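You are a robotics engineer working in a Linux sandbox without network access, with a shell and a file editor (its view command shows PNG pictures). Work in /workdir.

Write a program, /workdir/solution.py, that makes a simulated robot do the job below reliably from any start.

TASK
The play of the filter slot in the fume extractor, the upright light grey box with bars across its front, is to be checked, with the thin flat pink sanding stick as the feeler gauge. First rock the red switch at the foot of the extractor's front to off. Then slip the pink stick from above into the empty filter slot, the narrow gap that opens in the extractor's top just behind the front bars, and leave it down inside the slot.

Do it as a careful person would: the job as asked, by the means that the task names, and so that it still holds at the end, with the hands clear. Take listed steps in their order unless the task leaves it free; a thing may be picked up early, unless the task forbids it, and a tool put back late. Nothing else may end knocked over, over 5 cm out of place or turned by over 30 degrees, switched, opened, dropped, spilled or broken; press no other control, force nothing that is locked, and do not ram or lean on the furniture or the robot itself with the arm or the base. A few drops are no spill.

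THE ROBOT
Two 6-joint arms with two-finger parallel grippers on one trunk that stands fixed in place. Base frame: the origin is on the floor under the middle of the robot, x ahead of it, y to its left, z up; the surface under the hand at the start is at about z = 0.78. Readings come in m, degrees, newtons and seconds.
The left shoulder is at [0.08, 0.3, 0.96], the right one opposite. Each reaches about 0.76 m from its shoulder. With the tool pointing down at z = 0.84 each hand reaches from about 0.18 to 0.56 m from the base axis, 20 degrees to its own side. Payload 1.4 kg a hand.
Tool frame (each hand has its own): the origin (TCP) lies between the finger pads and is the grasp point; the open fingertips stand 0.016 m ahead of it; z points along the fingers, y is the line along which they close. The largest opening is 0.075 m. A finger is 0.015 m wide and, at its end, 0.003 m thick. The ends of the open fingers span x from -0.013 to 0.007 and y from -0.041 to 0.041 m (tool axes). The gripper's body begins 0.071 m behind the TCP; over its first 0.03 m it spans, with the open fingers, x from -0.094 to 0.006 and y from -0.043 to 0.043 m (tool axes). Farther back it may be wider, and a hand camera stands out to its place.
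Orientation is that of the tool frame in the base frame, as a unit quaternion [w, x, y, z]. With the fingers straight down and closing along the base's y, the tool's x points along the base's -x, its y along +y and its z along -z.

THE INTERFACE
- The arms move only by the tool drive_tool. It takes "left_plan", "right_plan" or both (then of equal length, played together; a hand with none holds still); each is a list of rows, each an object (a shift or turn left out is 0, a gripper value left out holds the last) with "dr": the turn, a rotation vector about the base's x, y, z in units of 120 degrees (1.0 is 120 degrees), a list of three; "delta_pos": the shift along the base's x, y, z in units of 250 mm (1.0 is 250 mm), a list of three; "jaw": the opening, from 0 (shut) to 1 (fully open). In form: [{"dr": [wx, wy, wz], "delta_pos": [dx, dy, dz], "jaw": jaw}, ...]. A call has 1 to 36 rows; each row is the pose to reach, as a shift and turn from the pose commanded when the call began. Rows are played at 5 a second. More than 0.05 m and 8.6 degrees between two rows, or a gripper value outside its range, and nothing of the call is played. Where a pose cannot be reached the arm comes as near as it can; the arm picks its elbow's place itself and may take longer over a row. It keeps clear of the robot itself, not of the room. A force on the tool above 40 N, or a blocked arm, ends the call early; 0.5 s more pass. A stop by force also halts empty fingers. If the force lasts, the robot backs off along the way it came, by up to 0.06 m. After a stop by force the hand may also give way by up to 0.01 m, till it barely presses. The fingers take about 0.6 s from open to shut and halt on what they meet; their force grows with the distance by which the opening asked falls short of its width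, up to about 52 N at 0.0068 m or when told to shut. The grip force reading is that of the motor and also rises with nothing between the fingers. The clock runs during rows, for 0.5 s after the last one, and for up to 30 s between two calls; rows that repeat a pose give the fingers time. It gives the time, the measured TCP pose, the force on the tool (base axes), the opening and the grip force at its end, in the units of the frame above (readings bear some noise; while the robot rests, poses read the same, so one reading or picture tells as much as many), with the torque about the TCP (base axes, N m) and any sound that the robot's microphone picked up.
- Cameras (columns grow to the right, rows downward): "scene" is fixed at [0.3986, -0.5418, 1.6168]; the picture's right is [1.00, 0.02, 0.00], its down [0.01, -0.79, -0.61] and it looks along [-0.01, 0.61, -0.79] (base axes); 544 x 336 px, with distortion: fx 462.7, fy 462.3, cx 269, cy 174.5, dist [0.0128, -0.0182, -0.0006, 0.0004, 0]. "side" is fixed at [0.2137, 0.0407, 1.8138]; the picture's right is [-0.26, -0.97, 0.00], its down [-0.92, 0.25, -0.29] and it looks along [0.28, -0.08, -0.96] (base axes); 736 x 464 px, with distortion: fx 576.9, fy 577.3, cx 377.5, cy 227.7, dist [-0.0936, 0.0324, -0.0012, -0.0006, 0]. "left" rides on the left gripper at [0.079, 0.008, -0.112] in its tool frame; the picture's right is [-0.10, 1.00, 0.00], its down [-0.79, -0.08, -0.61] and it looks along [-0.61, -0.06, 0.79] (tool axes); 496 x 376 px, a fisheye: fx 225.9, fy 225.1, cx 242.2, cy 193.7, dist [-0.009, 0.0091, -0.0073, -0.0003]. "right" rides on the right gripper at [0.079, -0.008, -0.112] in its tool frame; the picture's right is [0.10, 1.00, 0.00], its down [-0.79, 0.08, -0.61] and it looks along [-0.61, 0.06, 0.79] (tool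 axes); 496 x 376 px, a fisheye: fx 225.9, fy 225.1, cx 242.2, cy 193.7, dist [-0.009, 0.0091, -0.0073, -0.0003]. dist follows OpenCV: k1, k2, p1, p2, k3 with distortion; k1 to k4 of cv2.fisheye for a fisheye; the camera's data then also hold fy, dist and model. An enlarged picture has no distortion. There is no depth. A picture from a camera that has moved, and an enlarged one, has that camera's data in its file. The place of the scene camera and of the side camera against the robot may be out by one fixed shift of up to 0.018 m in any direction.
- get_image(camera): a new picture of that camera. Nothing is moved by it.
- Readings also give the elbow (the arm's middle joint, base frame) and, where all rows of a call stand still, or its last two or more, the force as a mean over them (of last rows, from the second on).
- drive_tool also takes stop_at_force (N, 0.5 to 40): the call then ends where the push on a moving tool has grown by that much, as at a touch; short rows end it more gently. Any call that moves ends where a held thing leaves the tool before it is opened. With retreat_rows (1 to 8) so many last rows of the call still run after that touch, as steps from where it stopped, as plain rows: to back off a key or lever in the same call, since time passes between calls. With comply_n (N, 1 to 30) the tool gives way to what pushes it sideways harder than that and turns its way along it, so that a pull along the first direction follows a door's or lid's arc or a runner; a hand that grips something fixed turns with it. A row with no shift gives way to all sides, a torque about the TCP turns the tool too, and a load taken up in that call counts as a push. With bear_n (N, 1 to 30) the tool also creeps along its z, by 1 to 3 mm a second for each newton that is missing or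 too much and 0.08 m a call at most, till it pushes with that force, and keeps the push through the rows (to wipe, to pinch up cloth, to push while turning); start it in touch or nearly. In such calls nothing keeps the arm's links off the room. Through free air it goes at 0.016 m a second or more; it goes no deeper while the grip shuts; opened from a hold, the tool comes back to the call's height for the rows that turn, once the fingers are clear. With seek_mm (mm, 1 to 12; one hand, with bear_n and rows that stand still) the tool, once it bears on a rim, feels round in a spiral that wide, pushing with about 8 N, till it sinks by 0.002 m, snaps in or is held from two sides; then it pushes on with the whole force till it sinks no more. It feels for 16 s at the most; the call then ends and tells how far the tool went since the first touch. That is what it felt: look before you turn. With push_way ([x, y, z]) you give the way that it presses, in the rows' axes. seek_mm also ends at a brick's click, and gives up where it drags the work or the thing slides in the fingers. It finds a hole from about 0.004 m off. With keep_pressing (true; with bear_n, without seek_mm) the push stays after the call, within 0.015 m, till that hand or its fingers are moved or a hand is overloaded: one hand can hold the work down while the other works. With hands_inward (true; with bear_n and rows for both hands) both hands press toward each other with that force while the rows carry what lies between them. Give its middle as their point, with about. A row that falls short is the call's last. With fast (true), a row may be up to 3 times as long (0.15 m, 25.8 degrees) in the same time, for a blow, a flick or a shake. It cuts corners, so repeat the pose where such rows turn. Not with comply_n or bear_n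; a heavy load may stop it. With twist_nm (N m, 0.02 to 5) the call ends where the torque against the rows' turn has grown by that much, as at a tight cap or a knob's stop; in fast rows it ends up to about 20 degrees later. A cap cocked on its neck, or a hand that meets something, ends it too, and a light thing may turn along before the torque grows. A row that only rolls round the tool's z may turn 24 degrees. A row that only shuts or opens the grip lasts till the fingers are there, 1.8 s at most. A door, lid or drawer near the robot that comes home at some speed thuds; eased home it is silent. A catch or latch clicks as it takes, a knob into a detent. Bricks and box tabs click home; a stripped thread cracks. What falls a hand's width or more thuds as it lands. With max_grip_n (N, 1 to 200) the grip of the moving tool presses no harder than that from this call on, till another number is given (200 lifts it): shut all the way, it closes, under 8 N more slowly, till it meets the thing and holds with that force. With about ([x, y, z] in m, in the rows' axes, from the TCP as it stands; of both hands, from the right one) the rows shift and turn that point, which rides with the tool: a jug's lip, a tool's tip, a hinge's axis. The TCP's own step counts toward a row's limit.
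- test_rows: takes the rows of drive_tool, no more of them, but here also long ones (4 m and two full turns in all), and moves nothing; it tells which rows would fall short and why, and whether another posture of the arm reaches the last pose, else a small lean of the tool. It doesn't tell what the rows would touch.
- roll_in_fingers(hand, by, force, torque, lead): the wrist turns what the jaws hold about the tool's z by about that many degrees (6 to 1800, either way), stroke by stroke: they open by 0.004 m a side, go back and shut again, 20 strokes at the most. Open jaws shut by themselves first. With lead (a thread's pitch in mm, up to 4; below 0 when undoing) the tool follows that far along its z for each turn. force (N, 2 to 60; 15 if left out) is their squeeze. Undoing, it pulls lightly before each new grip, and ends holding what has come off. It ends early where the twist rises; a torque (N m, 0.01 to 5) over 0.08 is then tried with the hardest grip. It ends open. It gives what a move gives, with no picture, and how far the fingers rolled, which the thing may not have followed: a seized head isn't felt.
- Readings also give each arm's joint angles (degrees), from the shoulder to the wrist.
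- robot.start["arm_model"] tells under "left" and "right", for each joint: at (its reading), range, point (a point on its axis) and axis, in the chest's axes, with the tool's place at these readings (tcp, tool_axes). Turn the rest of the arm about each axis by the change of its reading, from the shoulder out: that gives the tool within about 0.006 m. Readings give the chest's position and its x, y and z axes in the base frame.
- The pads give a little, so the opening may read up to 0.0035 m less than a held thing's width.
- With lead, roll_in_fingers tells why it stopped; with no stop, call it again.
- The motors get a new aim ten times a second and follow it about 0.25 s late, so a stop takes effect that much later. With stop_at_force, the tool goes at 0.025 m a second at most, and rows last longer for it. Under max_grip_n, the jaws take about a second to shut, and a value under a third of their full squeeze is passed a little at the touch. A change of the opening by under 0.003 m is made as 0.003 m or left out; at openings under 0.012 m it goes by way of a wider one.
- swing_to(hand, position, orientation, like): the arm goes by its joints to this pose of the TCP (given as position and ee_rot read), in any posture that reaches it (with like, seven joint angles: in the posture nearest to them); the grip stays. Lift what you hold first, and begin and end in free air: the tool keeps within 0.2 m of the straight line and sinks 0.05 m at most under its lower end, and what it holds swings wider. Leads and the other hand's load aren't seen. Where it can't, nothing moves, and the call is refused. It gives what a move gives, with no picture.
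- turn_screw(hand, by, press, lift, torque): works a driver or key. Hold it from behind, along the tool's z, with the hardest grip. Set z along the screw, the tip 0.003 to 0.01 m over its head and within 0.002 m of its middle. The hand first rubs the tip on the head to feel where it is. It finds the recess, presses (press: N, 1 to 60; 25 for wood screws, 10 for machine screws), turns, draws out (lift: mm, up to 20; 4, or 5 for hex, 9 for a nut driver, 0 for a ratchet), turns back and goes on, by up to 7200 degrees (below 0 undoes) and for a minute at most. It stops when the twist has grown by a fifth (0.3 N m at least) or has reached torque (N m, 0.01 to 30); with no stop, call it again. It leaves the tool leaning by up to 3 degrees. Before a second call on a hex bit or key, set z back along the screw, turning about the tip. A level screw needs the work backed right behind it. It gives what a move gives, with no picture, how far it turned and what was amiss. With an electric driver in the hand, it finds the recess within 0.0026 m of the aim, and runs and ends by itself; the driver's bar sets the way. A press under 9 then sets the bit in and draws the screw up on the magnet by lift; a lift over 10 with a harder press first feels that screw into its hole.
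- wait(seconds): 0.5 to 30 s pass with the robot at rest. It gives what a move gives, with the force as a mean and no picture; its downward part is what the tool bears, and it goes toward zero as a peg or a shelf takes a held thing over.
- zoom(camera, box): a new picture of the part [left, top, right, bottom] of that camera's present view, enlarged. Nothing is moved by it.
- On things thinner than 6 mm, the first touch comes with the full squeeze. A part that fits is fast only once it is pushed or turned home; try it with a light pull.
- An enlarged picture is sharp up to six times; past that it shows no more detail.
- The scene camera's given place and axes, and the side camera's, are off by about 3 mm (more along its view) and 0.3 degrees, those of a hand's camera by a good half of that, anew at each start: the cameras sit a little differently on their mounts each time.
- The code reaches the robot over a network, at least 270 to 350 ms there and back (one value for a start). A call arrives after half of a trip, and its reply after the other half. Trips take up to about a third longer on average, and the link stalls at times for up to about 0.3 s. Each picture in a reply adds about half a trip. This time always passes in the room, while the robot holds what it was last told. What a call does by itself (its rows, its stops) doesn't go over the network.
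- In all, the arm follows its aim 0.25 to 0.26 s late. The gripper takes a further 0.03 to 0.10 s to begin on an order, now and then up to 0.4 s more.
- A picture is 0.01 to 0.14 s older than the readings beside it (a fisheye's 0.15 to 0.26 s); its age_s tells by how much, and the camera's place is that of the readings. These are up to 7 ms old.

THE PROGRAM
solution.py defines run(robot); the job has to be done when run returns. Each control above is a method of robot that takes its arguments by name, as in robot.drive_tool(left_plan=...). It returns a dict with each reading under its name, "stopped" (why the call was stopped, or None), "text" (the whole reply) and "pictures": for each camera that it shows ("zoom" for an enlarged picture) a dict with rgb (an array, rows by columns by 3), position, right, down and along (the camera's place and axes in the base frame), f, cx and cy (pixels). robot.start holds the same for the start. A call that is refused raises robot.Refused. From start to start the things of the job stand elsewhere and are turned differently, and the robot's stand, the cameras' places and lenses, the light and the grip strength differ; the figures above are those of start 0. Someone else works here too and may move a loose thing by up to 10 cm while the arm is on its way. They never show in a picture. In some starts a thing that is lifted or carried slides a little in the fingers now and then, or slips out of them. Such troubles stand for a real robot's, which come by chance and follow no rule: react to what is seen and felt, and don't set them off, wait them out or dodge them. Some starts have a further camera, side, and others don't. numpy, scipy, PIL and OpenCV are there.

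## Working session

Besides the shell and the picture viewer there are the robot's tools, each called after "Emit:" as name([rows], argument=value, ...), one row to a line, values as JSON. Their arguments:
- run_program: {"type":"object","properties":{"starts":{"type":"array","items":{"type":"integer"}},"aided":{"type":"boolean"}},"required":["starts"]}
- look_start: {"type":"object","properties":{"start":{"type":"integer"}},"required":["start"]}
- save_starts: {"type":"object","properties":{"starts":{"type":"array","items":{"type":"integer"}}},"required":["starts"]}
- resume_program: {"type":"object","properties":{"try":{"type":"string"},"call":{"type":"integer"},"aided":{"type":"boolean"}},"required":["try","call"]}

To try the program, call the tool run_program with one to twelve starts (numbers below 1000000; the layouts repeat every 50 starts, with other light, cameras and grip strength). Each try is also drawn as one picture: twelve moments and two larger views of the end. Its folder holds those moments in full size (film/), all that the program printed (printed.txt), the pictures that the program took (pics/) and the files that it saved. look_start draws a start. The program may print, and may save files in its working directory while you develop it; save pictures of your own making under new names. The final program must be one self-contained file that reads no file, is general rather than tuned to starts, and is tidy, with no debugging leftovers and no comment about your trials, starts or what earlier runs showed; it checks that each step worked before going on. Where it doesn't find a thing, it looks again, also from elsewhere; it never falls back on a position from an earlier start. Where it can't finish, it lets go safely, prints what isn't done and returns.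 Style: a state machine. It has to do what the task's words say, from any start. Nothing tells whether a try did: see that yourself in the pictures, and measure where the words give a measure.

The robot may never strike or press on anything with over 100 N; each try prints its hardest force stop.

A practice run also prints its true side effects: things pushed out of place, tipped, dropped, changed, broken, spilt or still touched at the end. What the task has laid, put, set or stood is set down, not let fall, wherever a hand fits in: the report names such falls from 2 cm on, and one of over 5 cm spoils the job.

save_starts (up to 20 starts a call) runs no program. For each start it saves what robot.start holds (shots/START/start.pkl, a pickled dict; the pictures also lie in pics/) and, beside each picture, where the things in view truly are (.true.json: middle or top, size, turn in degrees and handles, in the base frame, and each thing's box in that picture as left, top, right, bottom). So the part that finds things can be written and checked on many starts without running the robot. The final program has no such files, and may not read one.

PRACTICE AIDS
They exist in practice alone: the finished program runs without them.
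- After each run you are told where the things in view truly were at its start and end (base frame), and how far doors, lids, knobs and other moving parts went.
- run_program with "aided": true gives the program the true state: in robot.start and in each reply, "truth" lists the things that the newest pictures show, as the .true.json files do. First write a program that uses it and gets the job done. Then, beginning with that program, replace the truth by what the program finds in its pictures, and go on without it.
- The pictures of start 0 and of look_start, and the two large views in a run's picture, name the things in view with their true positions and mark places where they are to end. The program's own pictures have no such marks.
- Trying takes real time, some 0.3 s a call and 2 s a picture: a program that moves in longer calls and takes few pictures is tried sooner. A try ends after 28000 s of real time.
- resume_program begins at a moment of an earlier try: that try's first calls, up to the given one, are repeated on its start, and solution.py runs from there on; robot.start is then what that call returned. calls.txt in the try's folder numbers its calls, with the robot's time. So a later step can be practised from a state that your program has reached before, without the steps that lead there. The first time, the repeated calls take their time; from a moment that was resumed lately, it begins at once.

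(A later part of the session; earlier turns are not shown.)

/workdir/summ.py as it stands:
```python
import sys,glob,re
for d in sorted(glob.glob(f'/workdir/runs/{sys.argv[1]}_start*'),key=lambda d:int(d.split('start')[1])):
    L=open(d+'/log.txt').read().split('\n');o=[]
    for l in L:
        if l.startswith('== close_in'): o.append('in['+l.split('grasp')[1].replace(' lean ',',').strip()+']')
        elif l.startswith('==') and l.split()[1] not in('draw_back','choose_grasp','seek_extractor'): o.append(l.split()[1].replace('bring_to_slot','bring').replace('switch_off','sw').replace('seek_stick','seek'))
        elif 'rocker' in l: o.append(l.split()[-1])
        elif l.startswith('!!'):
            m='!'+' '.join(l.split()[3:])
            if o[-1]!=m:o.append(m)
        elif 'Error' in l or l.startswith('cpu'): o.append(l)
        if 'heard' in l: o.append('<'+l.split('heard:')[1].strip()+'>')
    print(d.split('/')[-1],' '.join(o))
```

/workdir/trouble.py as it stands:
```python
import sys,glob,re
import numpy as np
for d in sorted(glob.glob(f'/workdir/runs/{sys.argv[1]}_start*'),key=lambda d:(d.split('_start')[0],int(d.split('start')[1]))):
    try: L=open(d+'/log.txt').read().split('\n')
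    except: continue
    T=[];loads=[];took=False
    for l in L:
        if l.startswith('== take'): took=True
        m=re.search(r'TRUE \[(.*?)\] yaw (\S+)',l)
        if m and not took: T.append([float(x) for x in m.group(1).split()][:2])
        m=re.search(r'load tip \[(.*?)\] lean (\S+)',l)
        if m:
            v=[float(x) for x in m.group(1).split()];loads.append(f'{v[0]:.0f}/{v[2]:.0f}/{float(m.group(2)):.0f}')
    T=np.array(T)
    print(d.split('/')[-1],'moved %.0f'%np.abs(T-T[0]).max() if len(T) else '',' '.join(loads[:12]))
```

Emit:
run_program(starts=[50,51,53,55,59,66,68,70,75,76,77,78])

```text
start 50: the program ran to its end; ended at 222 s after 149 calls; force stops 0; side effects: none; picture: runs/013_start50/film.png
truly, at the start (base frame, m): extractor switch middle [0.477, -0.213, 0.803], turned to 12.0 degrees (shut -12.0, open 12.0); sanding stick middle [0.49, 0.08, 0.783], turned -117.0 degrees; extractor filter slot top [0.496, -0.144, 0.824], turned -87.0 degrees; airbrush needle stop middle [0.595, 0.245, 0.939], turned to 0.0 degrees (shut 0.0, open 270.0); airbrush holder middle [0.627, 0.265, 0.852], turned -90.0 degrees; airbrush middle [0.641, 0.295, 0.908], turned -134.0 degrees; airbrush trigger middle [0.655, 0.304, 0.919], turned to -0.0 degrees (shut 0.0, open 22.0); fume extractor middle [0.524, -0.143, 0.882], turned -87.0 degrees; extractor rotor middle [0.537, -0.142, 0.899], turned to 0.1 degrees (shut 0.0, open 360.0); fume extractor cord middle [0.576, -0.272, 0.807]; sanding stick middle [0.605, -0.324, 0.783], turned -90.0 degrees; toothpick with putty middle [0.699, 0.361, 0.783], turned 59.0 degrees; model stowage box middle [0.61, 0.55, 0.79], turned -80.0 degrees; sanding stick middle [0.635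, -0.32, 0.783], turned -92.0 degrees; small bent armour plate middle [0.724, 0.341, 0.785], turned 59.0 degrees; airbrush cup lid middle [0.68, 0.125, 0.785], turned -90.0 degrees
truly, at the end (base frame, m): extractor switch middle [0.475, -0.216, 0.802], turned to -12.0 degrees (shut -12.0, open 12.0); sanding stick middle [0.493, -0.107, 0.895], turned -89.0 degrees; extractor filter slot top [0.494, -0.147, 0.824], turned -87.0 degrees; airbrush needle stop middle [0.595, 0.245, 0.939], turned to 0.0 degrees (shut 0.0, open 270.0); extractor rotor middle [0.535, -0.145, 0.899], turned to -0.3 degrees (shut 0.0, open 360.0); fume extractor middle [0.522, -0.146, 0.882], turned -87.0 degrees; fume extractor cord middle [0.576, -0.273, 0.806]; airbrush middle [0.641, 0.295, 0.908], turned -134.0 degrees; airbrush trigger middle [0.655, 0.304, 0.919], turned to -0.0 degrees (shut 0.0, open 22.0); sanding stick middle [0.605, -0.324, 0.783], turned -90.0 degrees; airbrush holder middle [0.627, 0.265, 0.852], turned -90.0 degrees; sanding stick middle [0.635, -0.32, 0.783], turned -92.0 degrees; model stowage box middle [0.61, 0.55, 0.79], turned -80.0 degrees
truly, parts that move: extractor switch turns from -12 (shut) to 12 (open) degrees: 12 at the start, -12 to 12 on the way, -12 at the end; airbrush needle stop turns from 0 (shut) to 270 (open) degrees: 0 at the start, 0 to 0 on the way, 0 at the end; airbrush trigger turns from 0 (shut) to 22 (open) degrees: -0 at the start, -0 to -0 on the way, -0 at the end; extractor rotor turns from 0 (shut) to 360 (open) degrees: 0.1 at the start, -0.3 to 0.1 on the way, -0.3 at the end; pressure knob turns from 0 (shut) to 300 (open) degrees: 150 at the start, 150 to 150 on the way, 150 at the end; tank drain lever turns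 from 0 (shut) to 90 (open) degrees: 0 at the start, 0 to 0 on the way, 0 at the end; compressor switch turns from -12 (shut) to 12 (open) degrees: 12 at the start, 12 to 12 on the way, 12 at the end
Setback in lay_handy: the hand did not find the bench where it should be.

start 51: the program ran to its end; ended at 154 s after 100 calls; force stops 0; side effects: none; picture: runs/013_start51/film.png
truly, at the start (base frame, m): extractor switch middle [0.427, -0.163, 0.803], turned to 12.0 degrees (shut -12.0, open 12.0); sanding stick middle [0.401, 0.206, 0.783], turned -92.0 degrees; extractor filter slot top [0.446, -0.094, 0.824], turned -87.0 degrees; fume extractor cord middle [0.526, -0.222, 0.807]; sanding stick middle [0.555, -0.274, 0.783], turned -90.0 degrees; airbrush holder middle [0.577, 0.315, 0.852], turned -90.0 degrees; airbrush middle [0.591, 0.345, 0.908], turned -134.0 degrees; sanding stick middle [0.585, -0.27, 0.783], turned -92.0 degrees; airbrush trigger middle [0.605, 0.354, 0.919], turned to -0.0 degrees (shut 0.0, open 22.0); fume extractor middle [0.474, -0.093, 0.882], turned -87.0 degrees; extractor rotor middle [0.487, -0.092, 0.899], turned to 0.1 degrees (shut 0.0, open 360.0); fume extractor plug middle [0.597, -0.161, 0.801], turned -83.0 degrees; pressure knob middle [0.645, -0.23, 0.916], turned to 150.0 degrees (shut 0.0, open 300.0); airbrush cup lid middle [0.63, 0.175, 0.785], turned -90.0 degrees; toothpick with putty middle [0.649, 0.411, 0.783], turned 59.0 degrees; braided air hose middle [0.575, 0.074, 0.799]
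truly, at the end (base frame, m): extractor switch middle [0.427, -0.163, 0.802], turned to -12.0 degrees (shut -12.0, open 12.0); sanding stick middle [0.442, -0.056, 0.895], turned 3.0 degrees; extractor filter slot top [0.446, -0.094, 0.824], turned -87.0 degrees; airbrush needle stop middle [0.545, 0.295, 0.939], turned to 0.0 degrees (shut 0.0, open 270.0); airbrush middle [0.591, 0.345, 0.908], turned -134.0 degrees; airbrush trigger middle [0.605, 0.354, 0.919], turned to -0.0 degrees (shut 0.0, open 22.0); fume extractor cord middle [0.526, -0.222, 0.807]; extractor rotor middle [0.487, -0.092, 0.899], turned to 0.1 degrees (shut 0.0, open 360.0); sanding stick middle [0.555, -0.274, 0.783], turned -90.0 degrees; fume extractor middle [0.474, -0.093, 0.882], turned -87.0 degrees; airbrush holder middle [0.577, 0.315, 0.852], turned -90.0 degrees; sanding stick middle [0.585, -0.27, 0.783], turned -92.0 degrees; pressure knob middle [0.645, -0.23, 0.916], turned to 150.0 degrees (shut 0.0, open 300.0); model stowage box middle [0.56, 0.6, 0.79], turned -80.0 degrees; fume extractor plug middle [0.597, -0.161, 0.801], turned -83.0 degrees
truly, parts that move: extractor switch turns from -12 (shut) to 12 (open) degrees: 12 at the start, -12 to 12 on the way, -12 at the end; airbrush trigger turns from 0 (shut) to 22 (open) degrees: -0 at the start, -0 to -0 on the way, -0 at the end; extractor rotor turns from 0 (shut) to 360 (open) degrees: 0.1 at the start, 0.1 to 0.1 on the way, 0.1 at the end; pressure knob turns from 0 (shut) to 300 (open) degrees: 150 at the start, 150 to 150 on the way, 150 at the end; tank drain lever turns from 0 (shut) to 90 (open) degrees: 0 at the start, 0 to 0 on the way, 0 at the end; compressor switch turns from -12 (shut) to 12 (open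) degrees: 12 at the start, 12 to 12 on the way, 12 at the end; airbrush needle stop turns from 0 (shut) to 270 (open) degrees: 0 at the start, 0 to 0 on the way, 0 at the end

start 53: the program ran to its end; ended at 190 s after 132 calls; force stops 0; side effects: none; picture: runs/013_start53/film.png
truly, at the start (base frame, m): extractor switch middle [0.527, -0.163, 0.803], turned to 12.0 degrees (shut -12.0, open 12.0); sanding stick middle [0.548, 0.188, 0.783], turned 131.0 degrees; extractor filter slot top [0.546, -0.094, 0.824], turned -87.0 degrees; airbrush needle stop middle [0.645, 0.295, 0.939], turned to 0.0 degrees (shut 0.0, open 270.0); fume extractor cord middle [0.626, -0.222, 0.807]; fume extractor middle [0.574, -0.093, 0.882], turned -87.0 degrees; sanding stick middle [0.655, -0.274, 0.783], turned -90.0 degrees; extractor rotor middle [0.587, -0.092, 0.899], turned to 0.1 degrees (shut 0.0, open 360.0); airbrush holder middle [0.677, 0.315, 0.852], turned -90.0 degrees; sanding stick middle [0.685, -0.27, 0.783], turned -92.0 degrees; airbrush middle [0.691, 0.345, 0.908], turned -134.0 degrees; airbrush trigger middle [0.705, 0.354, 0.919], turned to -0.0 degrees (shut 0.0, open 22.0); fume extractor plug middle [0.697, -0.161, 0.801], turned -83.0 degrees; pressure knob middle [0.745, -0.23, 0.916], turned to 150.0 degrees (shut 0.0, open 300.0); braided air hose middle [0.675, 0.074, 0.799]; airbrush cup lid middle [0.73, 0.175, 0.785], turned -90.0 degrees
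truly, at the end (base frame, m): extractor switch middle [0.527, -0.163, 0.802], turned to -12.0 degrees (shut -12.0, open 12.0); sanding stick middle [0.546, -0.056, 0.895], turned 99.0 degrees; extractor filter slot top [0.546, -0.094, 0.824], turned -87.0 degrees; airbrush needle stop middle [0.645, 0.295, 0.939], turned to 0.0 degrees (shut 0.0, open 270.0); extractor rotor middle [0.587, -0.092, 0.899], turned to 0.1 degrees (shut 0.0, open 360.0); fume extractor cord middle [0.626, -0.222, 0.807]; fume extractor middle [0.574, -0.093, 0.882], turned -87.0 degrees
truly, parts that move: extractor switch turns from -12 (shut) to 12 (open) degrees: 12 at the start, -12 to 12 on the way, -12 at the end; airbrush needle stop turns from 0 (shut) to 270 (open) degrees: 0 at the start, 0 to 0 on the way, 0 at the end; extractor rotor turns from 0 (shut) to 360 (open) degrees: 0.1 at the start, 0.1 to 0.1 on the way, 0.1 at the end; airbrush trigger turns from 0 (shut) to 22 (open) degrees: -0 at the start, -0 to -0 on the way, -0 at the end; pressure knob turns from 0 (shut) to 300 (open) degrees: 150 at the start, 150 to 150 on the way, 150 at the end; tank drain lever turns from 0 (shut) to 90 (open) degrees: 0 at the start, 0 to 0 on the way, 0 at the end; compressor switch turns from -12 (shut) to 12 (open) degrees: 12 at the start, 12 to 12 on the way, 12 at the end

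start 55: the program ran to its end; ended at 149 s after 102 calls; force stops 0; side effects: none; picture: runs/013_start55/film.png
truly, at the start (base frame, m): extractor switch middle [0.427, -0.213, 0.803], turned to 12.0 degrees (shut -12.0, open 12.0); sanding stick middle [0.397, 0.124, 0.783], turned -155.0 degrees; extractor filter slot top [0.446, -0.144, 0.824], turned -87.0 degrees; airbrush needle stop middle [0.545, 0.245, 0.939], turned to 0.0 degrees (shut 0.0, open 270.0); airbrush holder middle [0.577, 0.265, 0.852], turned -90.0 degrees; airbrush middle [0.591, 0.295, 0.908], turned -134.0 degrees; airbrush trigger middle [0.605, 0.304, 0.919], turned to -0.0 degrees (shut 0.0, open 22.0); fume extractor cord middle [0.526, -0.272, 0.807]; fume extractor middle [0.474, -0.143, 0.882], turned -87.0 degrees; extractor rotor middle [0.487, -0.142, 0.899], turned to 0.1 degrees (shut 0.0, open 360.0); sanding stick middle [0.555, -0.324, 0.783], turned -90.0 degrees; toothpick with putty middle [0.649, 0.361, 0.783], turned 59.0 degrees; sanding stick middle [0.585, -0.32, 0.783], turned -92.0 degrees; small bent armour plate middle [0.674, 0.341, 0.785], turned 59.0 degrees; airbrush cup lid middle [0.63, 0.125, 0.785], turned -90.0 degrees; fume extractor plug middle [0.597, -0.211, 0.801], turned -83.0 degrees
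truly, at the end (base frame, m): extractor switch middle [0.427, -0.213, 0.802], turned to -12.0 degrees (shut -12.0, open 12.0); sanding stick middle [0.448, -0.096, 0.895], turned 95.0 degrees; extractor filter slot top [0.446, -0.144, 0.824], turned -87.0 degrees; airbrush needle stop middle [0.545, 0.245, 0.939], turned to 0.0 degrees (shut 0.0, open 270.0); extractor rotor middle [0.487, -0.142, 0.899], turned to 0.0 degrees (shut 0.0, open 360.0); fume extractor cord middle [0.526, -0.272, 0.807]; fume extractor middle [0.474, -0.143, 0.882], turned -87.0 degrees; airbrush middle [0.591, 0.295, 0.908], turned -134.0 degrees; airbrush trigger middle [0.605, 0.304, 0.919], turned to -0.0 degrees (shut 0.0, open 22.0); sanding stick middle [0.555, -0.324, 0.783], turned -90.0 degrees; airbrush holder middle [0.577, 0.265, 0.852], turned -90.0 degrees; sanding stick middle [0.585, -0.32, 0.783], turned -92.0 degrees; pressure knob middle [0.645, -0.28, 0.916], turned to 150.0 degrees (shut 0.0, open 300.0); model stowage box middle [0.56, 0.55, 0.79], turned -80.0 degrees; fume extractor plug middle [0.597, -0.211, 0.801], turned -83.0 degrees; long side armour plate middle [0.553, 0.619, 0.782], turned -84.0 degrees
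truly, parts that move: extractor switch turns from -12 (shut) to 12 (open) degrees: 12 at the start, -12 to 12 on the way, -12 at the end; airbrush needle stop turns from 0 (shut) to 270 (open) degrees: 0 at the start, 0 to 0 on the way, 0 at the end; airbrush trigger turns from 0 (shut) to 22 (open) degrees: -0 at the start, -0 to -0 on the way, -0 at the end; extractor rotor turns from 0 (shut) to 360 (open) degrees: 0.1 at the start, 0 to 0.1 on the way, 0 at the end; pressure knob turns from 0 (shut) to 300 (open) degrees: 150 at the start, 150 to 150 on the way, 150 at the end; tank drain lever turns from 0 (shut) to 90 (open) degrees: 0 at the start, 0 to 0 on the way, 0 at the end; compressor switch turns from -12 (shut) to 12 (open) degrees: 12 at the start, 12 to 12 on the way, 12 at the end

start 59: the program ran to its end; ended at 202 s after 128 calls; force stops 0; side effects: none; picture: runs/013_start59/film.png
truly, at the start (base frame, m): extractor switch middle [0.427, -0.213, 0.803], turned to 12.0 degrees (shut -12.0, open 12.0); sanding stick middle [0.417, -0.003, 0.783], turned -1.0 degrees; extractor filter slot top [0.446, -0.144, 0.824], turned -87.0 degrees; airbrush needle stop middle [0.545, 0.245, 0.939], turned to 0.0 degrees (shut 0.0, open 270.0); airbrush holder middle [0.577, 0.265, 0.852], turned -90.0 degrees; airbrush middle [0.591, 0.295, 0.908], turned -134.0 degrees; fume extractor middle [0.474, -0.143, 0.882], turned -87.0 degrees; fume extractor cord middle [0.526, -0.272, 0.807]; extractor rotor middle [0.487, -0.142, 0.899], turned to 0.1 degrees (shut 0.0, open 360.0); sanding stick middle [0.555, -0.324, 0.783], turned -90.0 degrees; sanding stick middle [0.585, -0.32, 0.783], turned -92.0 degrees; airbrush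 cup lid middle [0.63, 0.125, 0.785], turned -90.0 degrees; model stowage box middle [0.56, 0.55, 0.79], turned -80.0 degrees; fume extractor plug middle [0.597, -0.211, 0.801], turned -83.0 degrees; braided air hose middle [0.575, 0.024, 0.799]; pressure knob middle [0.645, -0.28, 0.916], turned to 150.0 degrees (shut 0.0, open 300.0)
truly, at the end (base frame, m): extractor switch middle [0.427, -0.213, 0.802], turned to -12.0 degrees (shut -12.0, open 12.0); sanding stick middle [0.444, -0.106, 0.895], turned -87.0 degrees; extractor filter slot top [0.446, -0.144, 0.824], turned -87.0 degrees; airbrush needle stop middle [0.545, 0.245, 0.939], turned to 0.0 degrees (shut 0.0, open 270.0); extractor rotor middle [0.487, -0.142, 0.899], turned to 0.0 degrees (shut 0.0, open 360.0); fume extractor cord middle [0.526, -0.272, 0.807]; fume extractor middle [0.474, -0.143, 0.882], turned -87.0 degrees; airbrush middle [0.591, 0.295, 0.908], turned -134.0 degrees; airbrush trigger middle [0.605, 0.304, 0.919], turned to -0.0 degrees (shut 0.0, open 22.0); sanding stick middle [0.555, -0.324, 0.783], turned -90.0 degrees; sanding stick middle [0.585, -0.32, 0.783], turned -92.0 degrees; pressure knob middle [0.645, -0.28, 0.916], turned to 150.0 degrees (shut 0.0, open 300.0); airbrush holder middle [0.577, 0.265, 0.852], turned -90.0 degrees; fume extractor plug middle [0.597, -0.211, 0.801], turned -83.0 degrees; model stowage box middle [0.56, 0.55, 0.79], turned -80.0 degrees
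truly, parts that move: extractor switch turns from -12 (shut) to 12 (open) degrees: 12 at the start, -12 to 12 on the way, -12 at the end; airbrush needle stop turns from 0 (shut) to 270 (open) degrees: 0 at the start, 0 to 0 on the way, 0 at the end; extractor rotor turns from 0 (shut) to 360 (open) degrees: 0.1 at the start, 0 to 0.1 on the way, 0 at the end; pressure knob turns from 0 (shut) to 300 (open) degrees: 150 at the start, 150 to 150 on the way, 150 at the end; tank drain lever turns from 0 (shut) to 90 (open) degrees: 0 at the start, 0 to 0 on the way, 0 at the end; compressor switch turns from -12 (shut) to 12 (open) degrees: 12 at the start, 12 to 12 on the way, 12 at the end; airbrush trigger turns from 0 (shut) to 22 (open) degrees: -0 at the start, -0 to -0 on the way, -0 at the end

start 66: the program ran to its end; ended at 188 s after 129 calls; force stops 0; side effects: none; picture: runs/013_start66/film.png
truly, at the start (base frame, m): extractor switch middle [0.527, -0.163, 0.803], turned to 12.0 degrees (shut -12.0, open 12.0); sanding stick middle [0.475, -0.019, 0.783], turned -78.0 degrees; extractor filter slot top [0.546, -0.094, 0.824], turned -87.0 degrees; fume extractor cord middle [0.626, -0.222, 0.807]; airbrush needle stop middle [0.645, 0.295, 0.939], turned to 0.0 degrees (shut 0.0, open 270.0); fume extractor middle [0.574, -0.093, 0.882], turned -87.0 degrees; sanding stick middle [0.655, -0.274, 0.783], turned -90.0 degrees; extractor rotor middle [0.587, -0.092, 0.899], turned to 0.1 degrees (shut 0.0, open 360.0); airbrush holder middle [0.677, 0.315, 0.852], turned -90.0 degrees; sanding stick middle [0.685, -0.27, 0.783], turned -92.0 degrees; airbrush middle [0.691, 0.345, 0.908], turned -134.0 degrees; airbrush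 trigger middle [0.705, 0.354, 0.919], turned to -0.0 degrees (shut 0.0, open 22.0); pressure knob middle [0.745, -0.23, 0.916], turned to 150.0 degrees (shut 0.0, open 300.0); braided air hose middle [0.675, 0.074, 0.799]; airbrush cup lid middle [0.73, 0.175, 0.785], turned -90.0 degrees; toothpick with putty middle [0.749, 0.411, 0.783], turned 59.0 degrees
truly, at the end (base frame, m): extractor switch middle [0.527, -0.163, 0.802], turned to -12.0 degrees (shut -12.0, open 12.0); sanding stick middle [0.547, -0.052, 0.895], turned 178.0 degrees; extractor filter slot top [0.546, -0.094, 0.824], turned -87.0 degrees; airbrush needle stop middle [0.645, 0.295, 0.939], turned to 0.0 degrees (shut 0.0, open 270.0); extractor rotor middle [0.587, -0.092, 0.899], turned to 0.1 degrees (shut 0.0, open 360.0); fume extractor cord middle [0.626, -0.222, 0.807]; airbrush middle [0.691, 0.345, 0.908], turned -134.0 degrees; airbrush trigger middle [0.705, 0.354, 0.919], turned to -0.0 degrees (shut 0.0, open 22.0); fume extractor middle [0.574, -0.093, 0.882], turned -87.0 degrees
truly, parts that move: extractor switch turns from -12 (shut) to 12 (open) degrees: 12 at the start, -12 to 12 on the way, -12 at the end; airbrush needle stop turns from 0 (shut) to 270 (open) degrees: 0 at the start, 0 to 0 on the way, 0 at the end; extractor rotor turns from 0 (shut) to 360 (open) degrees: 0.1 at the start, 0.1 to 0.1 on the way, 0.1 at the end; airbrush trigger turns from 0 (shut) to 22 (open) degrees: -0 at the start, -0 to -0 on the way, -0 at the end; pressure knob turns from 0 (shut) to 300 (open) degrees: 150 at the start, 150 to 150 on the way, 150 at the end; tank drain lever turns from 0 (shut) to 90 (open) degrees: 0 at the start, 0 to 0 on the way, 0 at the end; compressor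 switch turns from -12 (shut) to 12 (open) degrees: 12 at the start, 12 to 12 on the way, 12 at the end

start 68: the program ran to its end; ended at 198 s after 138 calls; force stops 0; side effects: none; picture: runs/013_start68/film.png
truly, at the start (base frame, m): extractor switch middle [0.527, -0.113, 0.803], turned to 12.0 degrees (shut -12.0, open 12.0); sanding stick middle [0.556, 0.214, 0.783], turned -83.0 degrees; extractor filter slot top [0.546, -0.044, 0.824], turned -87.0 degrees; airbrush needle stop middle [0.645, 0.345, 0.939], turned to 0.0 degrees (shut 0.0, open 270.0); fume extractor cord middle [0.626, -0.172, 0.807]; sanding stick middle [0.655, -0.224, 0.783], turned -90.0 degrees; airbrush holder middle [0.677, 0.365, 0.852], turned -90.0 degrees; fume extractor middle [0.574, -0.043, 0.882], turned -87.0 degrees; sanding stick middle [0.685, -0.22, 0.783], turned -92.0 degrees; extractor rotor middle [0.587, -0.042, 0.899], turned to 0.1 degrees (shut 0.0, open 360.0); airbrush middle [0.691, 0.395, 0.908], turned -134.0 degrees; airbrush trigger middle [0.705, 0.404, 0.919], turned to -0.0 degrees (shut 0.0, open 22.0); braided air hose middle [0.675, 0.124, 0.799]; airbrush cup lid middle [0.73, 0.225, 0.785], turned -90.0 degrees; fume extractor plug middle [0.697, -0.111, 0.801], turned -83.0 degrees; pressure knob middle [0.745, -0.18, 0.916], turned to 150.0 degrees (shut 0.0, open 300.0)
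truly, at the end (base frame, m): extractor switch middle [0.527, -0.113, 0.802], turned to -12.0 degrees (shut -12.0, open 12.0); sanding stick middle [0.544, -0.004, 0.895], turned 92.0 degrees; extractor filter slot top [0.546, -0.044, 0.824], turned -87.0 degrees; airbrush needle stop middle [0.645, 0.345, 0.939], turned to 0.0 degrees (shut 0.0, open 270.0)
truly, parts that move: extractor switch turns from -12 (shut) to 12 (open) degrees: 12 at the start, -12 to 12 on the way, -12 at the end; airbrush needle stop turns from 0 (shut) to 270 (open) degrees: 0 at the start, 0 to 0 on the way, 0 at the end; extractor rotor turns from 0 (shut) to 360 (open) degrees: 0.1 at the start, 0.1 to 0.1 on the way, 0.1 at the end; airbrush trigger turns from 0 (shut) to 22 (open) degrees: -0 at the start, -0 to -0 on the way, -0 at the end; pressure knob turns from 0 (shut) to 300 (open) degrees: 150 at the start, 150 to 150 on the way, 150 at the end; tank drain lever turns from 0 (shut) to 90 (open) degrees: 0 at the start, 0 to 0 on the way, 0 at the end; compressor switch turns from -12 (shut) to 12 (open) degrees: 12 at the start, 12 to 12 on the way, 12 at the end

start 70: the program ran to its end; ended at 193 s after 130 calls; force stops 0; side effects: none; picture: runs/013_start70/film.png
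truly, at the start (base frame, m): extractor switch middle [0.527, -0.163, 0.803], turned to 12.0 degrees (shut -12.0, open 12.0); sanding stick middle [0.494, 0.194, 0.783], turned -40.0 degrees; extractor filter slot top [0.546, -0.094, 0.824], turned -87.0 degrees; airbrush needle stop middle [0.645, 0.295, 0.939], turned to 0.0 degrees (shut 0.0, open 270.0); fume extractor cord middle [0.626, -0.222, 0.807]; fume extractor middle [0.574, -0.093, 0.882], turned -87.0 degrees; sanding stick middle [0.655, -0.274, 0.783], turned -90.0 degrees; extractor rotor middle [0.587, -0.092, 0.899], turned to 0.1 degrees (shut 0.0, open 360.0); airbrush holder middle [0.677, 0.315, 0.852], turned -90.0 degrees; sanding stick middle [0.685, -0.27, 0.783], turned -92.0 degrees; airbrush middle [0.691, 0.345, 0.908], turned -134.0 degrees; fume extractor plug middle [0.697, -0.161, 0.801], turned -83.0 degrees; pressure knob middle [0.745, -0.23, 0.916], turned to 150.0 degrees (shut 0.0, open 300.0); braided air hose middle [0.675, 0.074, 0.799]; airbrush cup lid middle [0.73, 0.175, 0.785], turned -90.0 degrees; toothpick with putty middle [0.749, 0.411, 0.783], turned 59.0 degrees
truly, at the end (base frame, m): extractor switch middle [0.527, -0.163, 0.802], turned to -12.0 degrees (shut -12.0, open 12.0); sanding stick middle [0.548, -0.059, 0.895], turned 171.0 degrees; extractor filter slot top [0.546, -0.095, 0.824], turned -87.0 degrees; airbrush needle stop middle [0.645, 0.295, 0.939], turned to 0.0 degrees (shut 0.0, open 270.0); extractor rotor middle [0.587, -0.092, 0.899], turned to 0.0 degrees (shut 0.0, open 360.0); fume extractor cord middle [0.626, -0.222, 0.807]; fume extractor middle [0.574, -0.093, 0.882], turned -87.0 degrees
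truly, parts that move: extractor switch turns from -12 (shut) to 12 (open) degrees: 12 at the start, -12 to 12 on the way, -12 at the end; airbrush needle stop turns from 0 (shut) to 270 (open) degrees: 0 at the start, 0 to 0 on the way, 0 at the end; extractor rotor turns from 0 (shut) to 360 (open) degrees: 0.1 at the start, 0 to 0.1 on the way, 0 at the end; pressure knob turns from 0 (shut) to 300 (open) degrees: 150 at the start, 150 to 150 on the way, 150 at the end; tank drain lever turns from 0 (shut) to 90 (open) degrees: 0 at the start, 0 to 0 on the way, 0 at the end; compressor switch turns from -12 (shut) to 12 (open) degrees: 12 at the start, 12 to 12 on the way, 12 at the end; airbrush trigger turns from 0 (shut) to 22 (open) degrees: -0 at the start, -0 to -0 on the way, -0 at the end

start 75: the program ran to its end; ended at 186 s after 128 calls; force stops 0; side effects: none; picture: runs/013_start75/film.png
truly, at the start (base frame, m): extractor switch middle [0.427, -0.163, 0.803], turned to 12.0 degrees (shut -12.0, open 12.0); sanding stick middle [0.434, 0.187, 0.783], turned 79.0 degrees; extractor filter slot top [0.446, -0.094, 0.824], turned -87.0 degrees; airbrush needle stop middle [0.545, 0.295, 0.939], turned to 0.0 degrees (shut 0.0, open 270.0); fume extractor cord middle [0.526, -0.222, 0.807]; sanding stick middle [0.555, -0.274, 0.783], turned -90.0 degrees; airbrush holder middle [0.577, 0.315, 0.852], turned -90.0 degrees; airbrush middle [0.591, 0.345, 0.908], turned -134.0 degrees; sanding stick middle [0.585, -0.27, 0.783], turned -92.0 degrees; fume extractor middle [0.474, -0.093, 0.882], turned -87.0 degrees; extractor rotor middle [0.487, -0.092, 0.899], turned to 0.1 degrees (shut 0.0, open 360.0); pressure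 knob middle [0.645, -0.23, 0.916], turned to 150.0 degrees (shut 0.0, open 300.0); airbrush cup lid middle [0.63, 0.175, 0.785], turned -90.0 degrees; tank drain lever middle [0.698, -0.308, 0.864], turned to 0.0 degrees (shut 0.0, open 90.0); braided air hose middle [0.575, 0.074, 0.799]; spring cover plate middle [0.682, 0.171, 0.844], turned -90.0 degrees
truly, at the end (base frame, m): extractor switch middle [0.427, -0.163, 0.802], turned to -12.0 degrees (shut -12.0, open 12.0); sanding stick middle [0.445, -0.057, 0.895], turned -178.0 degrees; extractor filter slot top [0.446, -0.094, 0.824], turned -87.0 degrees; airbrush needle stop middle [0.545, 0.295, 0.939], turned to 0.0 degrees (shut 0.0, open 270.0); fume extractor cord middle [0.526, -0.222, 0.807]; airbrush middle [0.591, 0.345, 0.908], turned -134.0 degrees; airbrush trigger middle [0.605, 0.354, 0.919], turned to -0.0 degrees (shut 0.0, open 22.0); extractor rotor middle [0.487, -0.092, 0.899], turned to 0.0 degrees (shut 0.0, open 360.0); fume extractor middle [0.474, -0.093, 0.882], turned -87.0 degrees; sanding stick middle [0.555, -0.274, 0.783], turned -90.0 degrees; airbrush holder middle [0.577, 0.315, 0.852], turned -90.0 degrees; sanding stick middle [0.585, -0.27, 0.783], turned -92.0 degrees; pressure knob middle [0.645, -0.23, 0.916], turned to 150.0 degrees (shut 0.0, open 300.0); fume extractor plug middle [0.597, -0.161, 0.801], turned -83.0 degrees
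truly, parts that move: extractor switch turns from -12 (shut) to 12 (open) degrees: 12 at the start, -12 to 12 on the way, -12 at the end; airbrush needle stop turns from 0 (shut) to 270 (open) degrees: 0 at the start, 0 to 0 on the way, 0 at the end; extractor rotor turns from 0 (shut) to 360 (open) degrees: 0.1 at the start, 0 to 0.1 on the way, 0 at the end; pressure knob turns from 0 (shut) to 300 (open) degrees: 150 at the start, 150 to 150 on the way, 150 at the end; tank drain lever turns from 0 (shut) to 90 (open) degrees: 0 at the start, 0 to 0 on the way, 0 at the end; compressor switch turns from -12 (shut) to 12 (open) degrees: 12 at the start, 12 to 12 on the way, 12 at the end; airbrush trigger turns from 0 (shut) to 22 (open) degrees: -0 at the start, -0 to -0 on the way, -0 at the end

start 76: the program ran to its end; ended at 193 s after 133 calls; force stops 0; side effects: none; picture: runs/013_start76/film.png
truly, at the start (base frame, m): extractor switch middle [0.477, -0.113, 0.803], turned to 12.0 degrees (shut -12.0, open 12.0); sanding stick middle [0.423, 0.137, 0.783], turned -39.0 degrees; extractor filter slot top [0.496, -0.044, 0.824], turned -87.0 degrees; fume extractor cord middle [0.576, -0.172, 0.807]; sanding stick middle [0.605, -0.224, 0.783], turned -90.0 degrees; airbrush holder middle [0.627, 0.365, 0.852], turned -90.0 degrees; sanding stick middle [0.635, -0.22, 0.783], turned -92.0 degrees; airbrush middle [0.641, 0.395, 0.908], turned -134.0 degrees; fume extractor middle [0.524, -0.043, 0.882], turned -87.0 degrees; extractor rotor middle [0.537, -0.042, 0.899], turned to 0.1 degrees (shut 0.0, open 360.0); braided air hose middle [0.625, 0.124, 0.799]; airbrush cup lid middle [0.68, 0.225, 0.785], turned -90.0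 degrees; pressure knob middle [0.695, -0.18, 0.916], turned to 150.0 degrees (shut 0.0, open 300.0); spring cover plate middle [0.732, 0.221, 0.844], turned -90.0 degrees; tank drain lever middle [0.748, -0.258, 0.864], turned to 0.0 degrees (shut 0.0, open 90.0); sponge middle [0.74, -0.34, 0.796]
truly, at the end (base frame, m): extractor switch middle [0.477, -0.113, 0.802], turned to -12.0 degrees (shut -12.0, open 12.0); sanding stick middle [0.497, -0.007, 0.895], turned -92.0 degrees; extractor filter slot top [0.496, -0.044, 0.824], turned -87.0 degrees; airbrush needle stop middle [0.595, 0.345, 0.939], turned to 0.0 degrees (shut 0.0, open 270.0); airbrush middle [0.641, 0.395, 0.908], turned -134.0 degrees; airbrush trigger middle [0.655, 0.404, 0.919], turned to -0.0 degrees (shut 0.0, open 22.0); airbrush holder middle [0.627, 0.365, 0.852], turned -90.0 degrees; fume extractor cord middle [0.576, -0.172, 0.807]; sanding stick middle [0.605, -0.224, 0.783], turned -90.0 degrees; extractor rotor middle [0.537, -0.042, 0.899], turned to 0.1 degrees (shut 0.0, open 360.0); fume extractor middle [0.524, -0.043, 0.882], turned -87.0 degrees
truly, parts that move: extractor switch turns from -12 (shut) to 12 (open) degrees: 12 at the start, -12 to 12 on the way, -12 at the end; extractor rotor turns from 0 (shut) to 360 (open) degrees: 0.1 at the start, 0.1 to 0.1 on the way, 0.1 at the end; pressure knob turns from 0 (shut) to 300 (open) degrees: 150 at the start, 150 to 150 on the way, 150 at the end; tank drain lever turns from 0 (shut) to 90 (open) degrees: 0 at the start, 0 to 0 on the way, 0 at the end; compressor switch turns from -12 (shut) to 12 (open) degrees: 12 at the start, 12 to 12 on the way, 12 at the end; airbrush needle stop turns from 0 (shut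) to 270 (open) degrees: 0 at the start, 0 to 0 on the way, 0 at the end; airbrush trigger turns from 0 (shut) to 22 (open) degrees: -0 at the start, -0 to -0 on the way, -0 at the end

start 77: the program ran to its end; ended at 196 s after 129 calls; force stops 0; side effects: none; picture: runs/013_start77/film.png
truly, at the start (base frame, m): extractor switch middle [0.477, -0.113, 0.803], turned to 12.0 degrees (shut -12.0, open 12.0); sanding stick middle [0.444, 0.11, 0.783], turned 166.0 degrees; extractor filter slot top [0.496, -0.044, 0.824], turned -87.0 degrees; fume extractor cord middle [0.576, -0.172, 0.807]; sanding stick middle [0.605, -0.224, 0.783], turned -90.0 degrees; airbrush holder middle [0.627, 0.365, 0.852], turned -90.0 degrees; sanding stick middle [0.635, -0.22, 0.783], turned -92.0 degrees; airbrush middle [0.641, 0.395, 0.908], turned -134.0 degrees; airbrush trigger middle [0.655, 0.404, 0.919], turned to -0.0 degrees (shut 0.0, open 22.0); fume extractor middle [0.524, -0.043, 0.882], turned -87.0 degrees; extractor rotor middle [0.537, -0.042, 0.899], turned to 0.1 degrees (shut 0.0, open 360.0); braided air hose middle [0.625, 0.124, 0.799]; airbrush cup lid middle [0.68, 0.225, 0.785], turned -90.0 degrees; pressure knob middle [0.695, -0.18, 0.916], turned to 150.0 degrees (shut 0.0, open 300.0); fume extractor plug middle [0.647, -0.111, 0.801], turned -83.0 degrees; spring cover plate middle [0.732, 0.221, 0.844], turned -90.0 degrees
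truly, at the end (base frame, m): extractor switch middle [0.477, -0.113, 0.802], turned to -12.0 degrees (shut -12.0, open 12.0); sanding stick middle [0.494, -0.007, 0.895], turned 87.0 degrees; extractor filter slot top [0.496, -0.044, 0.824], turned -87.0 degrees; airbrush needle stop middle [0.595, 0.345, 0.939], turned to 0.0 degrees (shut 0.0, open 270.0); airbrush middle [0.641, 0.395, 0.908], turned -134.0 degrees; airbrush trigger middle [0.655, 0.404, 0.919], turned to -0.0 degrees (shut 0.0, open 22.0); fume extractor cord middle [0.576, -0.172, 0.807]; airbrush holder middle [0.627, 0.365, 0.852], turned -90.0 degrees; sanding stick middle [0.605, -0.224, 0.783], turned -90.0 degrees; extractor rotor middle [0.537, -0.042, 0.899], turned to 0.1 degrees (shut 0.0, open 360.0); fume extractor middle [0.524, -0.043, 0.882], turned -87.0 degrees
truly, parts that move: extractor switch turns from -12 (shut) to 12 (open) degrees: 12 at the start, -12 to 12 on the way, -12 at the end; airbrush trigger turns from 0 (shut) to 22 (open) degrees: -0 at the start, -0 to -0 on the way, -0 at the end; extractor rotor turns from 0 (shut) to 360 (open) degrees: 0.1 at the start, 0.1 to 0.1 on the way, 0.1 at the end; pressure knob turns from 0 (shut) to 300 (open) degrees: 150 at the start, 150 to 150 on the way, 150 at the end; tank drain lever turns from 0 (shut) to 90 (open) degrees: 0 at the start, 0 to 0 on the way, 0 at the end; compressor switch turns from -12 (shut) to 12 (open) degrees: 12 at the start, 12 to 12 on the way, 12 at the end; airbrush needle stop turns from 0 (shut) to 270 (open) degrees: 0 at the start, 0 to 0 on the way, 0 at the end

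start 78: the program ran to its end; ended at 196 s after 135 calls; force stops 0; side effects: none; picture: runs/013_start78/film.png
truly, at the start (base frame, m): extractor switch middle [0.477, -0.213, 0.803], turned to 12.0 degrees (shut -12.0, open 12.0); sanding stick middle [0.434, 0.146, 0.783], turned 26.0 degrees; extractor filter slot top [0.496, -0.144, 0.824], turned -87.0 degrees; airbrush needle stop middle [0.595, 0.245, 0.939], turned to 0.0 degrees (shut 0.0, open 270.0); airbrush holder middle [0.627, 0.265, 0.852], turned -90.0 degrees; airbrush middle [0.641, 0.295, 0.908], turned -134.0 degrees; fume extractor middle [0.524, -0.143, 0.882], turned -87.0 degrees; extractor rotor middle [0.537, -0.142, 0.899], turned to 0.1 degrees (shut 0.0, open 360.0); fume extractor cord middle [0.576, -0.272, 0.807]; sanding stick middle [0.605, -0.324, 0.783], turned -90.0 degrees; model stowage box middle [0.61, 0.55, 0.79], turned -80.0 degrees; sanding stick middle [0.635, -0.32, 0.783], turned -92.0 degrees; airbrush cup lid middle [0.68, 0.125, 0.785], turned -90.0 degrees; fume extractor plug middle [0.647, -0.211, 0.801], turned -83.0 degrees; braided air hose middle [0.625, 0.024, 0.799]; spring cover plate middle [0.732, 0.121, 0.844], turned -90.0 degrees
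truly, at the end (base frame, m): extractor switch middle [0.477, -0.213, 0.802], turned to -12.0 degrees (shut -12.0, open 12.0); sanding stick middle [0.496, -0.106, 0.895], turned 93.0 degrees; extractor filter slot top [0.496, -0.144, 0.824], turned -87.0 degrees; airbrush needle stop middle [0.595, 0.245, 0.939], turned to 0.0 degrees (shut 0.0, open 270.0); extractor rotor middle [0.537, -0.142, 0.899], turned to 0.1 degrees (shut 0.0, open 360.0); fume extractor middle [0.524, -0.143, 0.882], turned -87.0 degrees; fume extractor cord middle [0.576, -0.272, 0.807]; sanding stick middle [0.605, -0.324, 0.783], turned -90.0 degrees; airbrush middle [0.641, 0.295, 0.908], turned -134.0 degrees; airbrush trigger middle [0.655, 0.304, 0.919], turned to -0.0 degrees (shut 0.0, open 22.0); sanding stick middle [0.635, -0.32, 0.783], turned -92.0 degrees; airbrush holder middle [0.627, 0.265, 0.852], turned -90.0 degrees; pressure knob middle [0.695, -0.28, 0.916], turned to 150.0 degrees (shut 0.0, open 300.0)
truly, parts that move: extractor switch turns from -12 (shut) to 12 (open) degrees: 12 at the start, -12 to 12 on the way, -12 at the end; airbrush needle stop turns from 0 (shut) to 270 (open) degrees: 0 at the start, 0 to 0 on the way, 0 at the end; extractor rotor turns from 0 (shut) to 360 (open) degrees: 0.1 at the start, 0.1 to 0.1 on the way, 0.1 at the end; pressure knob turns from 0 (shut) to 300 (open) degrees: 150 at the start, 150 to 150 on the way, 150 at the end; tank drain lever turns from 0 (shut) to 90 (open) degrees: 0 at the start, 0 to 0 on the way, 0 at the end; airbrush trigger turns from 0 (shut) to 22 (open) degrees: -0 at the start, -0 to -0 on the way, -0 at the end; compressor switch turns from -12 (shut) to 12 (open) degrees: 12 at the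 start, 12 to 12 on the way, 12 at the end
```

```bash
cd /workdir && cp solution.py old/solution_013_dev.py; python3 summ.py 013; python3 trouble.py 013 2>&1 | cut -c1-150; sed -n '/== seek_stick/,/== bring/p' runs/013_start50/log.txt | cut -c1-150 | head -70
```

```text
013_start50 sw 12 <click> -9 seek in[0,0 shift] take lay_handy !the hand did not find the bench where it should be recover lay_handy in[-58,15 direct] take bring lower let_go check -10 finish cpu 17
013_start51 sw 11 <click> -9 seek in[-58,15 direct] take bring lower let_go check -8 finish cpu 17
013_start53 sw 11 <click> -8 seek in[0,-40 shift] take lay_handy in[-58,15 direct] take bring lower let_go check -9 finish cpu 19
013_start55 sw 11 <click> -9 seek in[-58,15 direct] take bring lower let_go check -10 finish cpu 14
013_start59 sw 11 <click> -9 seek in[58,-40 shift] take lay_handy in[-58,15 direct] take bring lower let_go check -9 finish cpu 21
013_start66 sw 11 <click> -8 seek in[58,-40 shift] take lay_handy in[-58,15 direct] take bring lower let_go check -8 finish cpu 17
013_start68 sw 11 <click> -9 seek in[0,15 shift] take lay_handy in[-58,15 direct] take bring lower let_go check -7 finish cpu 17
013_start70 sw 12 <click> -9 seek in[0,-15 shift] take lay_handy in[-58,15 direct] take bring lower let_go check -10 finish cpu 18
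013_start75 sw 12 <click> -9 seek in[0,0 shift] take lay_handy in[-58,15 direct] take bring lower let_go check -7 finish cpu 17
013_start76 sw 11 <click> -8 seek in[0,-30 shift] take lay_handy in[-58,15 direct] take bring lower let_go check -7 finish cpu 18
013_start77 sw 11 <click> -9 seek in[20,-40 shift] take lay_handy in[-58,15 direct] take bring lower let_go check -8 finish cpu 17
013_start78 sw 11 <click> -8 seek in[0,-15 shift] take lay_handy in[-58,15 direct] take bring lower let_go check -10 finish cpu 17
013_start50  -1/0/2 -56/1/12 -56/3/10 -53/6/10 -53/6/10 -53/6/10 -53/6/9 -53/5/9 -53/2/11
013_start51  -59/1/17 -59/5/14 -58/6/16 -58/6/16 -58/7/15 -58/7/14 -58/7/13 -58/4/15
013_start53  0/-1/-57 -61/2/17 -61/5/15 -60/7/15 -60/6/15 -60/6/15 -60/7/14 -60/6/15 -60/2/17
013_start55  -58/-1/15 -58/2/13 -57/3/14 -57/3/14 -57/3/14 -57/4/12 -57/4/12 -57/-1/15
013_start59  57/1/-41 -59/-0/17 -59/2/15 -58/3/15 -58/3/16 -58/3/15 -58/3/15 -58/3/15 -58/0/16
013_start66  60/2/-39 -58/2/15 -58/7/11 -55/10/12 -56/9/13 -56/9/13 -56/10/11 -56/9/11 -56/4/13
013_start68  0/1/16 -59/0/16 -59/4/13 -57/6/15 -57/6/14 -57/7/14 -57/7/12 -57/6/13 -57/1/15
013_start70  -2/-1/-16 -62/-1/17 -62/3/14 -59/6/13 -60/5/15 -60/5/15 -60/5/14 -60/5/13 -60/1/15
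013_start75  -1/-1/0 -59/2/17 -59/2/16 -59/5/16 -58/6/16 -58/6/15 -58/7/14 -58/6/14 -58/2/16
013_start76  1/2/-31 -59/-2/16 -59/1/14 -58/3/14 -58/3/14 -58/3/14 -58/4/13 -58/3/13 -58/-1/15
013_start77  23/1/-40 -61/-3/19 -61/-1/17 -60/1/17 -60/1/18 -60/1/17 -60/2/16 -60/2/16 -60/-2/18
013_start78  -2/-1/-15 -62/-1/16 -62/4/12 -60/6/14 -60/5/14 -60/5/14 -60/6/12 -60/6/12 -60/2/14
== seek_stick 
  45s l n8 tip [-208.2  347.4  201.6] F [2.2 0.5 1.3] w 0.0 g 39  
  look 7 l  
    fix [10.5  2.7 12.9] [-1.9 -1.1 -1.2]
== choose_grasp stick [-23.4 225.2   3. ] 61
== close_in stick [-23.4 225.2   3. ] 61 grasp 0 lean 0 shift
  53s l n21 tip [-24.6 226.2  86.3] F [-4.   2.9 -1.3] w 42.2 g 0  
  look 8 l  
    fix [ 8.9 14.8  8.4] [-5.  -1.5 -1.6]
  56s l n3 tip [-22.6 235.5  47.7] F [-5.   2.7 -0.3] w 42.2 g 0  
  look 9 l  
  58s l n3 tip [-19.  236.3  22.4] F [-1.6  1.9  0.9] w 42.2 g 0  
  59s l n2 tip [-25.  240.   11.7] F [-3.5  3.3  0.1] w 42.2 g 0  
  60s l n2 tip [-25.9 240.7  13.6] F [-2.   2.2  0.2] w 42.2 g 0  
  look 10 l  
== take stick [-22.8 239.    3. ] 59
  62s l n2 tip [-23.3 238.3  10.1] F [ 1.1 -1.1  0. ] w 42.2 g 0  
  63s l n2 tip [-23.5 238.5  10.3] F [-1.3  0.7 -1.7] w 42.2 g 0  
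  65s l n2 tip [-23.4 239.   13. ] F [-2.7  1.9 -1.9] w 42.2 g 0  
  66s l n2 tip [-22.8 238.8  13. ] F [ 3.2 -2.   0.9] w 42.2 g 0  
  67s l n2 tip [-20.1 236.9   8. ] F [ 5.6 -4.3  0.1] w 42.2 g 0  
  68s l n2 tip [-21.7 237.8   4.9] F [ 3.1 -2.4 -0.5] w 42.2 g 0  
  70s l n2 tip [-21.5 237.7   5.4] F [-4.3  3.6  0.8] w 42.2 g 0  
  71s l n2 tip [-21.3 237.8   3.7] F [-1.   1.   1.9] w 42.2 g 0  
  72s l n2 tip [-21.  238.5   3.2] F [-0.2 -1.1  3.5] w 42.2 g 0  
  73s l n2 tip [-21.2 238.2   3.1] F [ 3.5 -2.5  4.7] w 42.2 g 0  
  75s l n4 tip [-18.  236.5  -0.4] F [-0.8  1.   3.5] w 17.9 g 52  
  77s l n4 tip [-28.7 243.9  16.1] F [-0.3  0.5 -1.5] w 17.9 g 52 foot [  7.5 303.9  19.7] ax [29.5 49.1  0.5] 
  78s l n3 tip [-17.5 235.9  38.4] F [-6.7  5.  -2. ] w 17.9 g 52 foot [ 18.4 296.   41.5] ax [29.4 49.2  0.1] 
  look 11 l  
  look 12 l [187, 34, 285, 268] 
    load tip [-0.8  1.   0.2] lean 2.4 side 0.2 centre [-16.2 236.1  38.1] ax [29.5 49.1 -2.3]
== lay_handy 
  83s l n16 tip [-53.5 235.3  57.3] F [-7.   4.6  0.8] w 17.9 g 52 foot [-52.2 306.1  55.9] ax [ 0.2 57.3 -1. ] 
  85s l n4 tip [-31.4 225.8  46.6] F [-4.7  4.2  6.7] w 17.9 g 52 foot [-30.7 296.5  41.8] ax [-0.2 57.2 -3.8] 
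  86s l n3 tip [-23.9 222.6  41.8] F [-2.4  2.3 10.7] w 17.9 g 52 foot [-23.2 293.2  35.9] ax [-0.3 57.1 -4.7] 
  88s l n3 tip [-19.2 222.3  37.4] F [-3.8  5.1 14.6] w 17.9 g 52 foot [-18.4 292.9  31.4] ax [-0.2 57.1 -4.8] 
  90s l n3 tip [-15.7 219.   41.2] F [1.7 0.2 2. ] w 17.9 g 52 foot [-14.9 289.5  34.3] ax [-0.2 57.  -5.4] stopped in row 3 (left hand): the arm was 
  91s l n3 tip [-30.5 229.6  46.1] F [ 4.6 -1.8  3.8] w 17.9 g 52 foot [-29.6 300.4  42. ] ax [-0.  57.2 -3.2] 
  92s l n3 tip [-44.9 239.3  50.1] F [-1.2  3.4  4.3] w 17.9 g 52 foot [-43.7 310.2  48.6] ax [ 0.2 57.3 -1.1] 
  94s l n2 tip [-47.6 240.6  51.5] F [-1.8  4.3  6.1] w 17.9 g 52 foot [-47.1 311.5  50.7] ax [-0.3 57.3 -0.5] 
!! setback touch_down the hand did not find the bench where it should be
!! setback lay_handy the hand did not find the bench where it should be
== recover 
== lay_handy 
  96s l n7 tip [-93.6 291.6  14.5] F [ 2.  -2.   1.3] w 17.9 g 52 foot [-90.  362.   21.8] ax [ 2.1 56.9  6.3] 
  98s l n4 tip [-54.6 281.1   9.3] F [ 3.3 -2.4 -1.4] w 17.9 g 52 foot [-54.2 352.   10.2] ax [-0.5 57.3  0.9] 
  99s l n2 tip [-49.3 279.6  17.5] F [ 8.1 -5.  -0.6] w 17.9 g 52 foot [-48.5 350.4  16.8] ax [-0.2 57.3 -0.4] 
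  100s l n2 tip [-50.4 278.9  14.4] F [ 4.7 -3.9  0. ] w 17.9 g 52 foot [-49.5 349.8  13.7] ax [-0.1 57.3 -0.4] 
  102s l n2 tip [-50.  278.8  14.1] F [-0.4 -0.1  0.8] w 17.9 g 52 foot [-49.1 349.7  13.4] ax [-0.1 57.3 -0.4] 
  103s l n2 tip [-50.1 278.1  11.9] F [-2.3  2.   2. ] w 17.9 g 52 foot [-48.9 349.   11.3] ax [ 0.2 57.3 -0.3] 
  104s l n2 tip [-49.7 278.    7.7] F [-0.3  0.3  0.7] w 17.9 g 52 foot [-48.5 348.8   7.3] ax [ 0.1 57.3 -0.2] 
  106s l n2 tip [-51.3 279.8   2.8] F [-2.7  0.8  0.9] w 17.9 g 52 foot [-50.1 350.7   3. ] ax [ 0.2 57.3  0.3] 
  107s l n2 tip [-50.9 279.6   2.5] F [-1.3  1.3  4.2] w 17.9 g 52 foot [-49.8 350.5   2.6] ax [ 0.1 57.3  0.3] 
  108s l n2 tip [-51.1 279.6   0.9] F [ 1.9 -0.7  5.2] w 17.9 g 52 foot [-50.1 350.4   0.9] ax [-0.  57.3  0.2] 
  110s l n4 tip [-59.7 280.2   4.3] F [ 1.7 -2.2  5.6] w 41.6 g 0  
  112s l n5 tip [-53.3 280.2  42.7] F [ 0.   0.3 -2.6] w 41.9 g 0  
  113s l n3 tip [-60.4 282.1  62.2] F [ 1.3  0.  -3.2] w 41.9 g 0  
== choose_grasp stick [-50. 280.   3.] 90
== close_in stick [-50. 280.   3.] -90 grasp -58 lean 15 direct
  121s l n35 tip [-48.9 331.9 107. ] F [ 5.2 -0.7  1.4] w 41.9 g 0  
  123s l n3 tip [-47.8 336.1  86.3] F [ 4.6 -1.4  0.4] w 41.9 g 0  
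  look 13 l  
  126s l n4 tip [-60.4 334.2  44.7] F [ 4.8  0.5 -0.7] w 41.9 g 0  
  127s l n2 tip [-59.1 330.7  46.9] F [ 1.1  0.3 -0.3] w 41.9 g 0  
  look 14 l  
  129s l n3 tip [-54.3 328.9  27.3] F [0.2 0.1 1.5] w 41.9 g 0  
  130s l n2 tip [-57.3 329.2  18.2] F [-0.1  0.6  1.6] w 41.9 g 0  
  look 15 l  
== take stick [-58.3 274.5   3. ] -90
```

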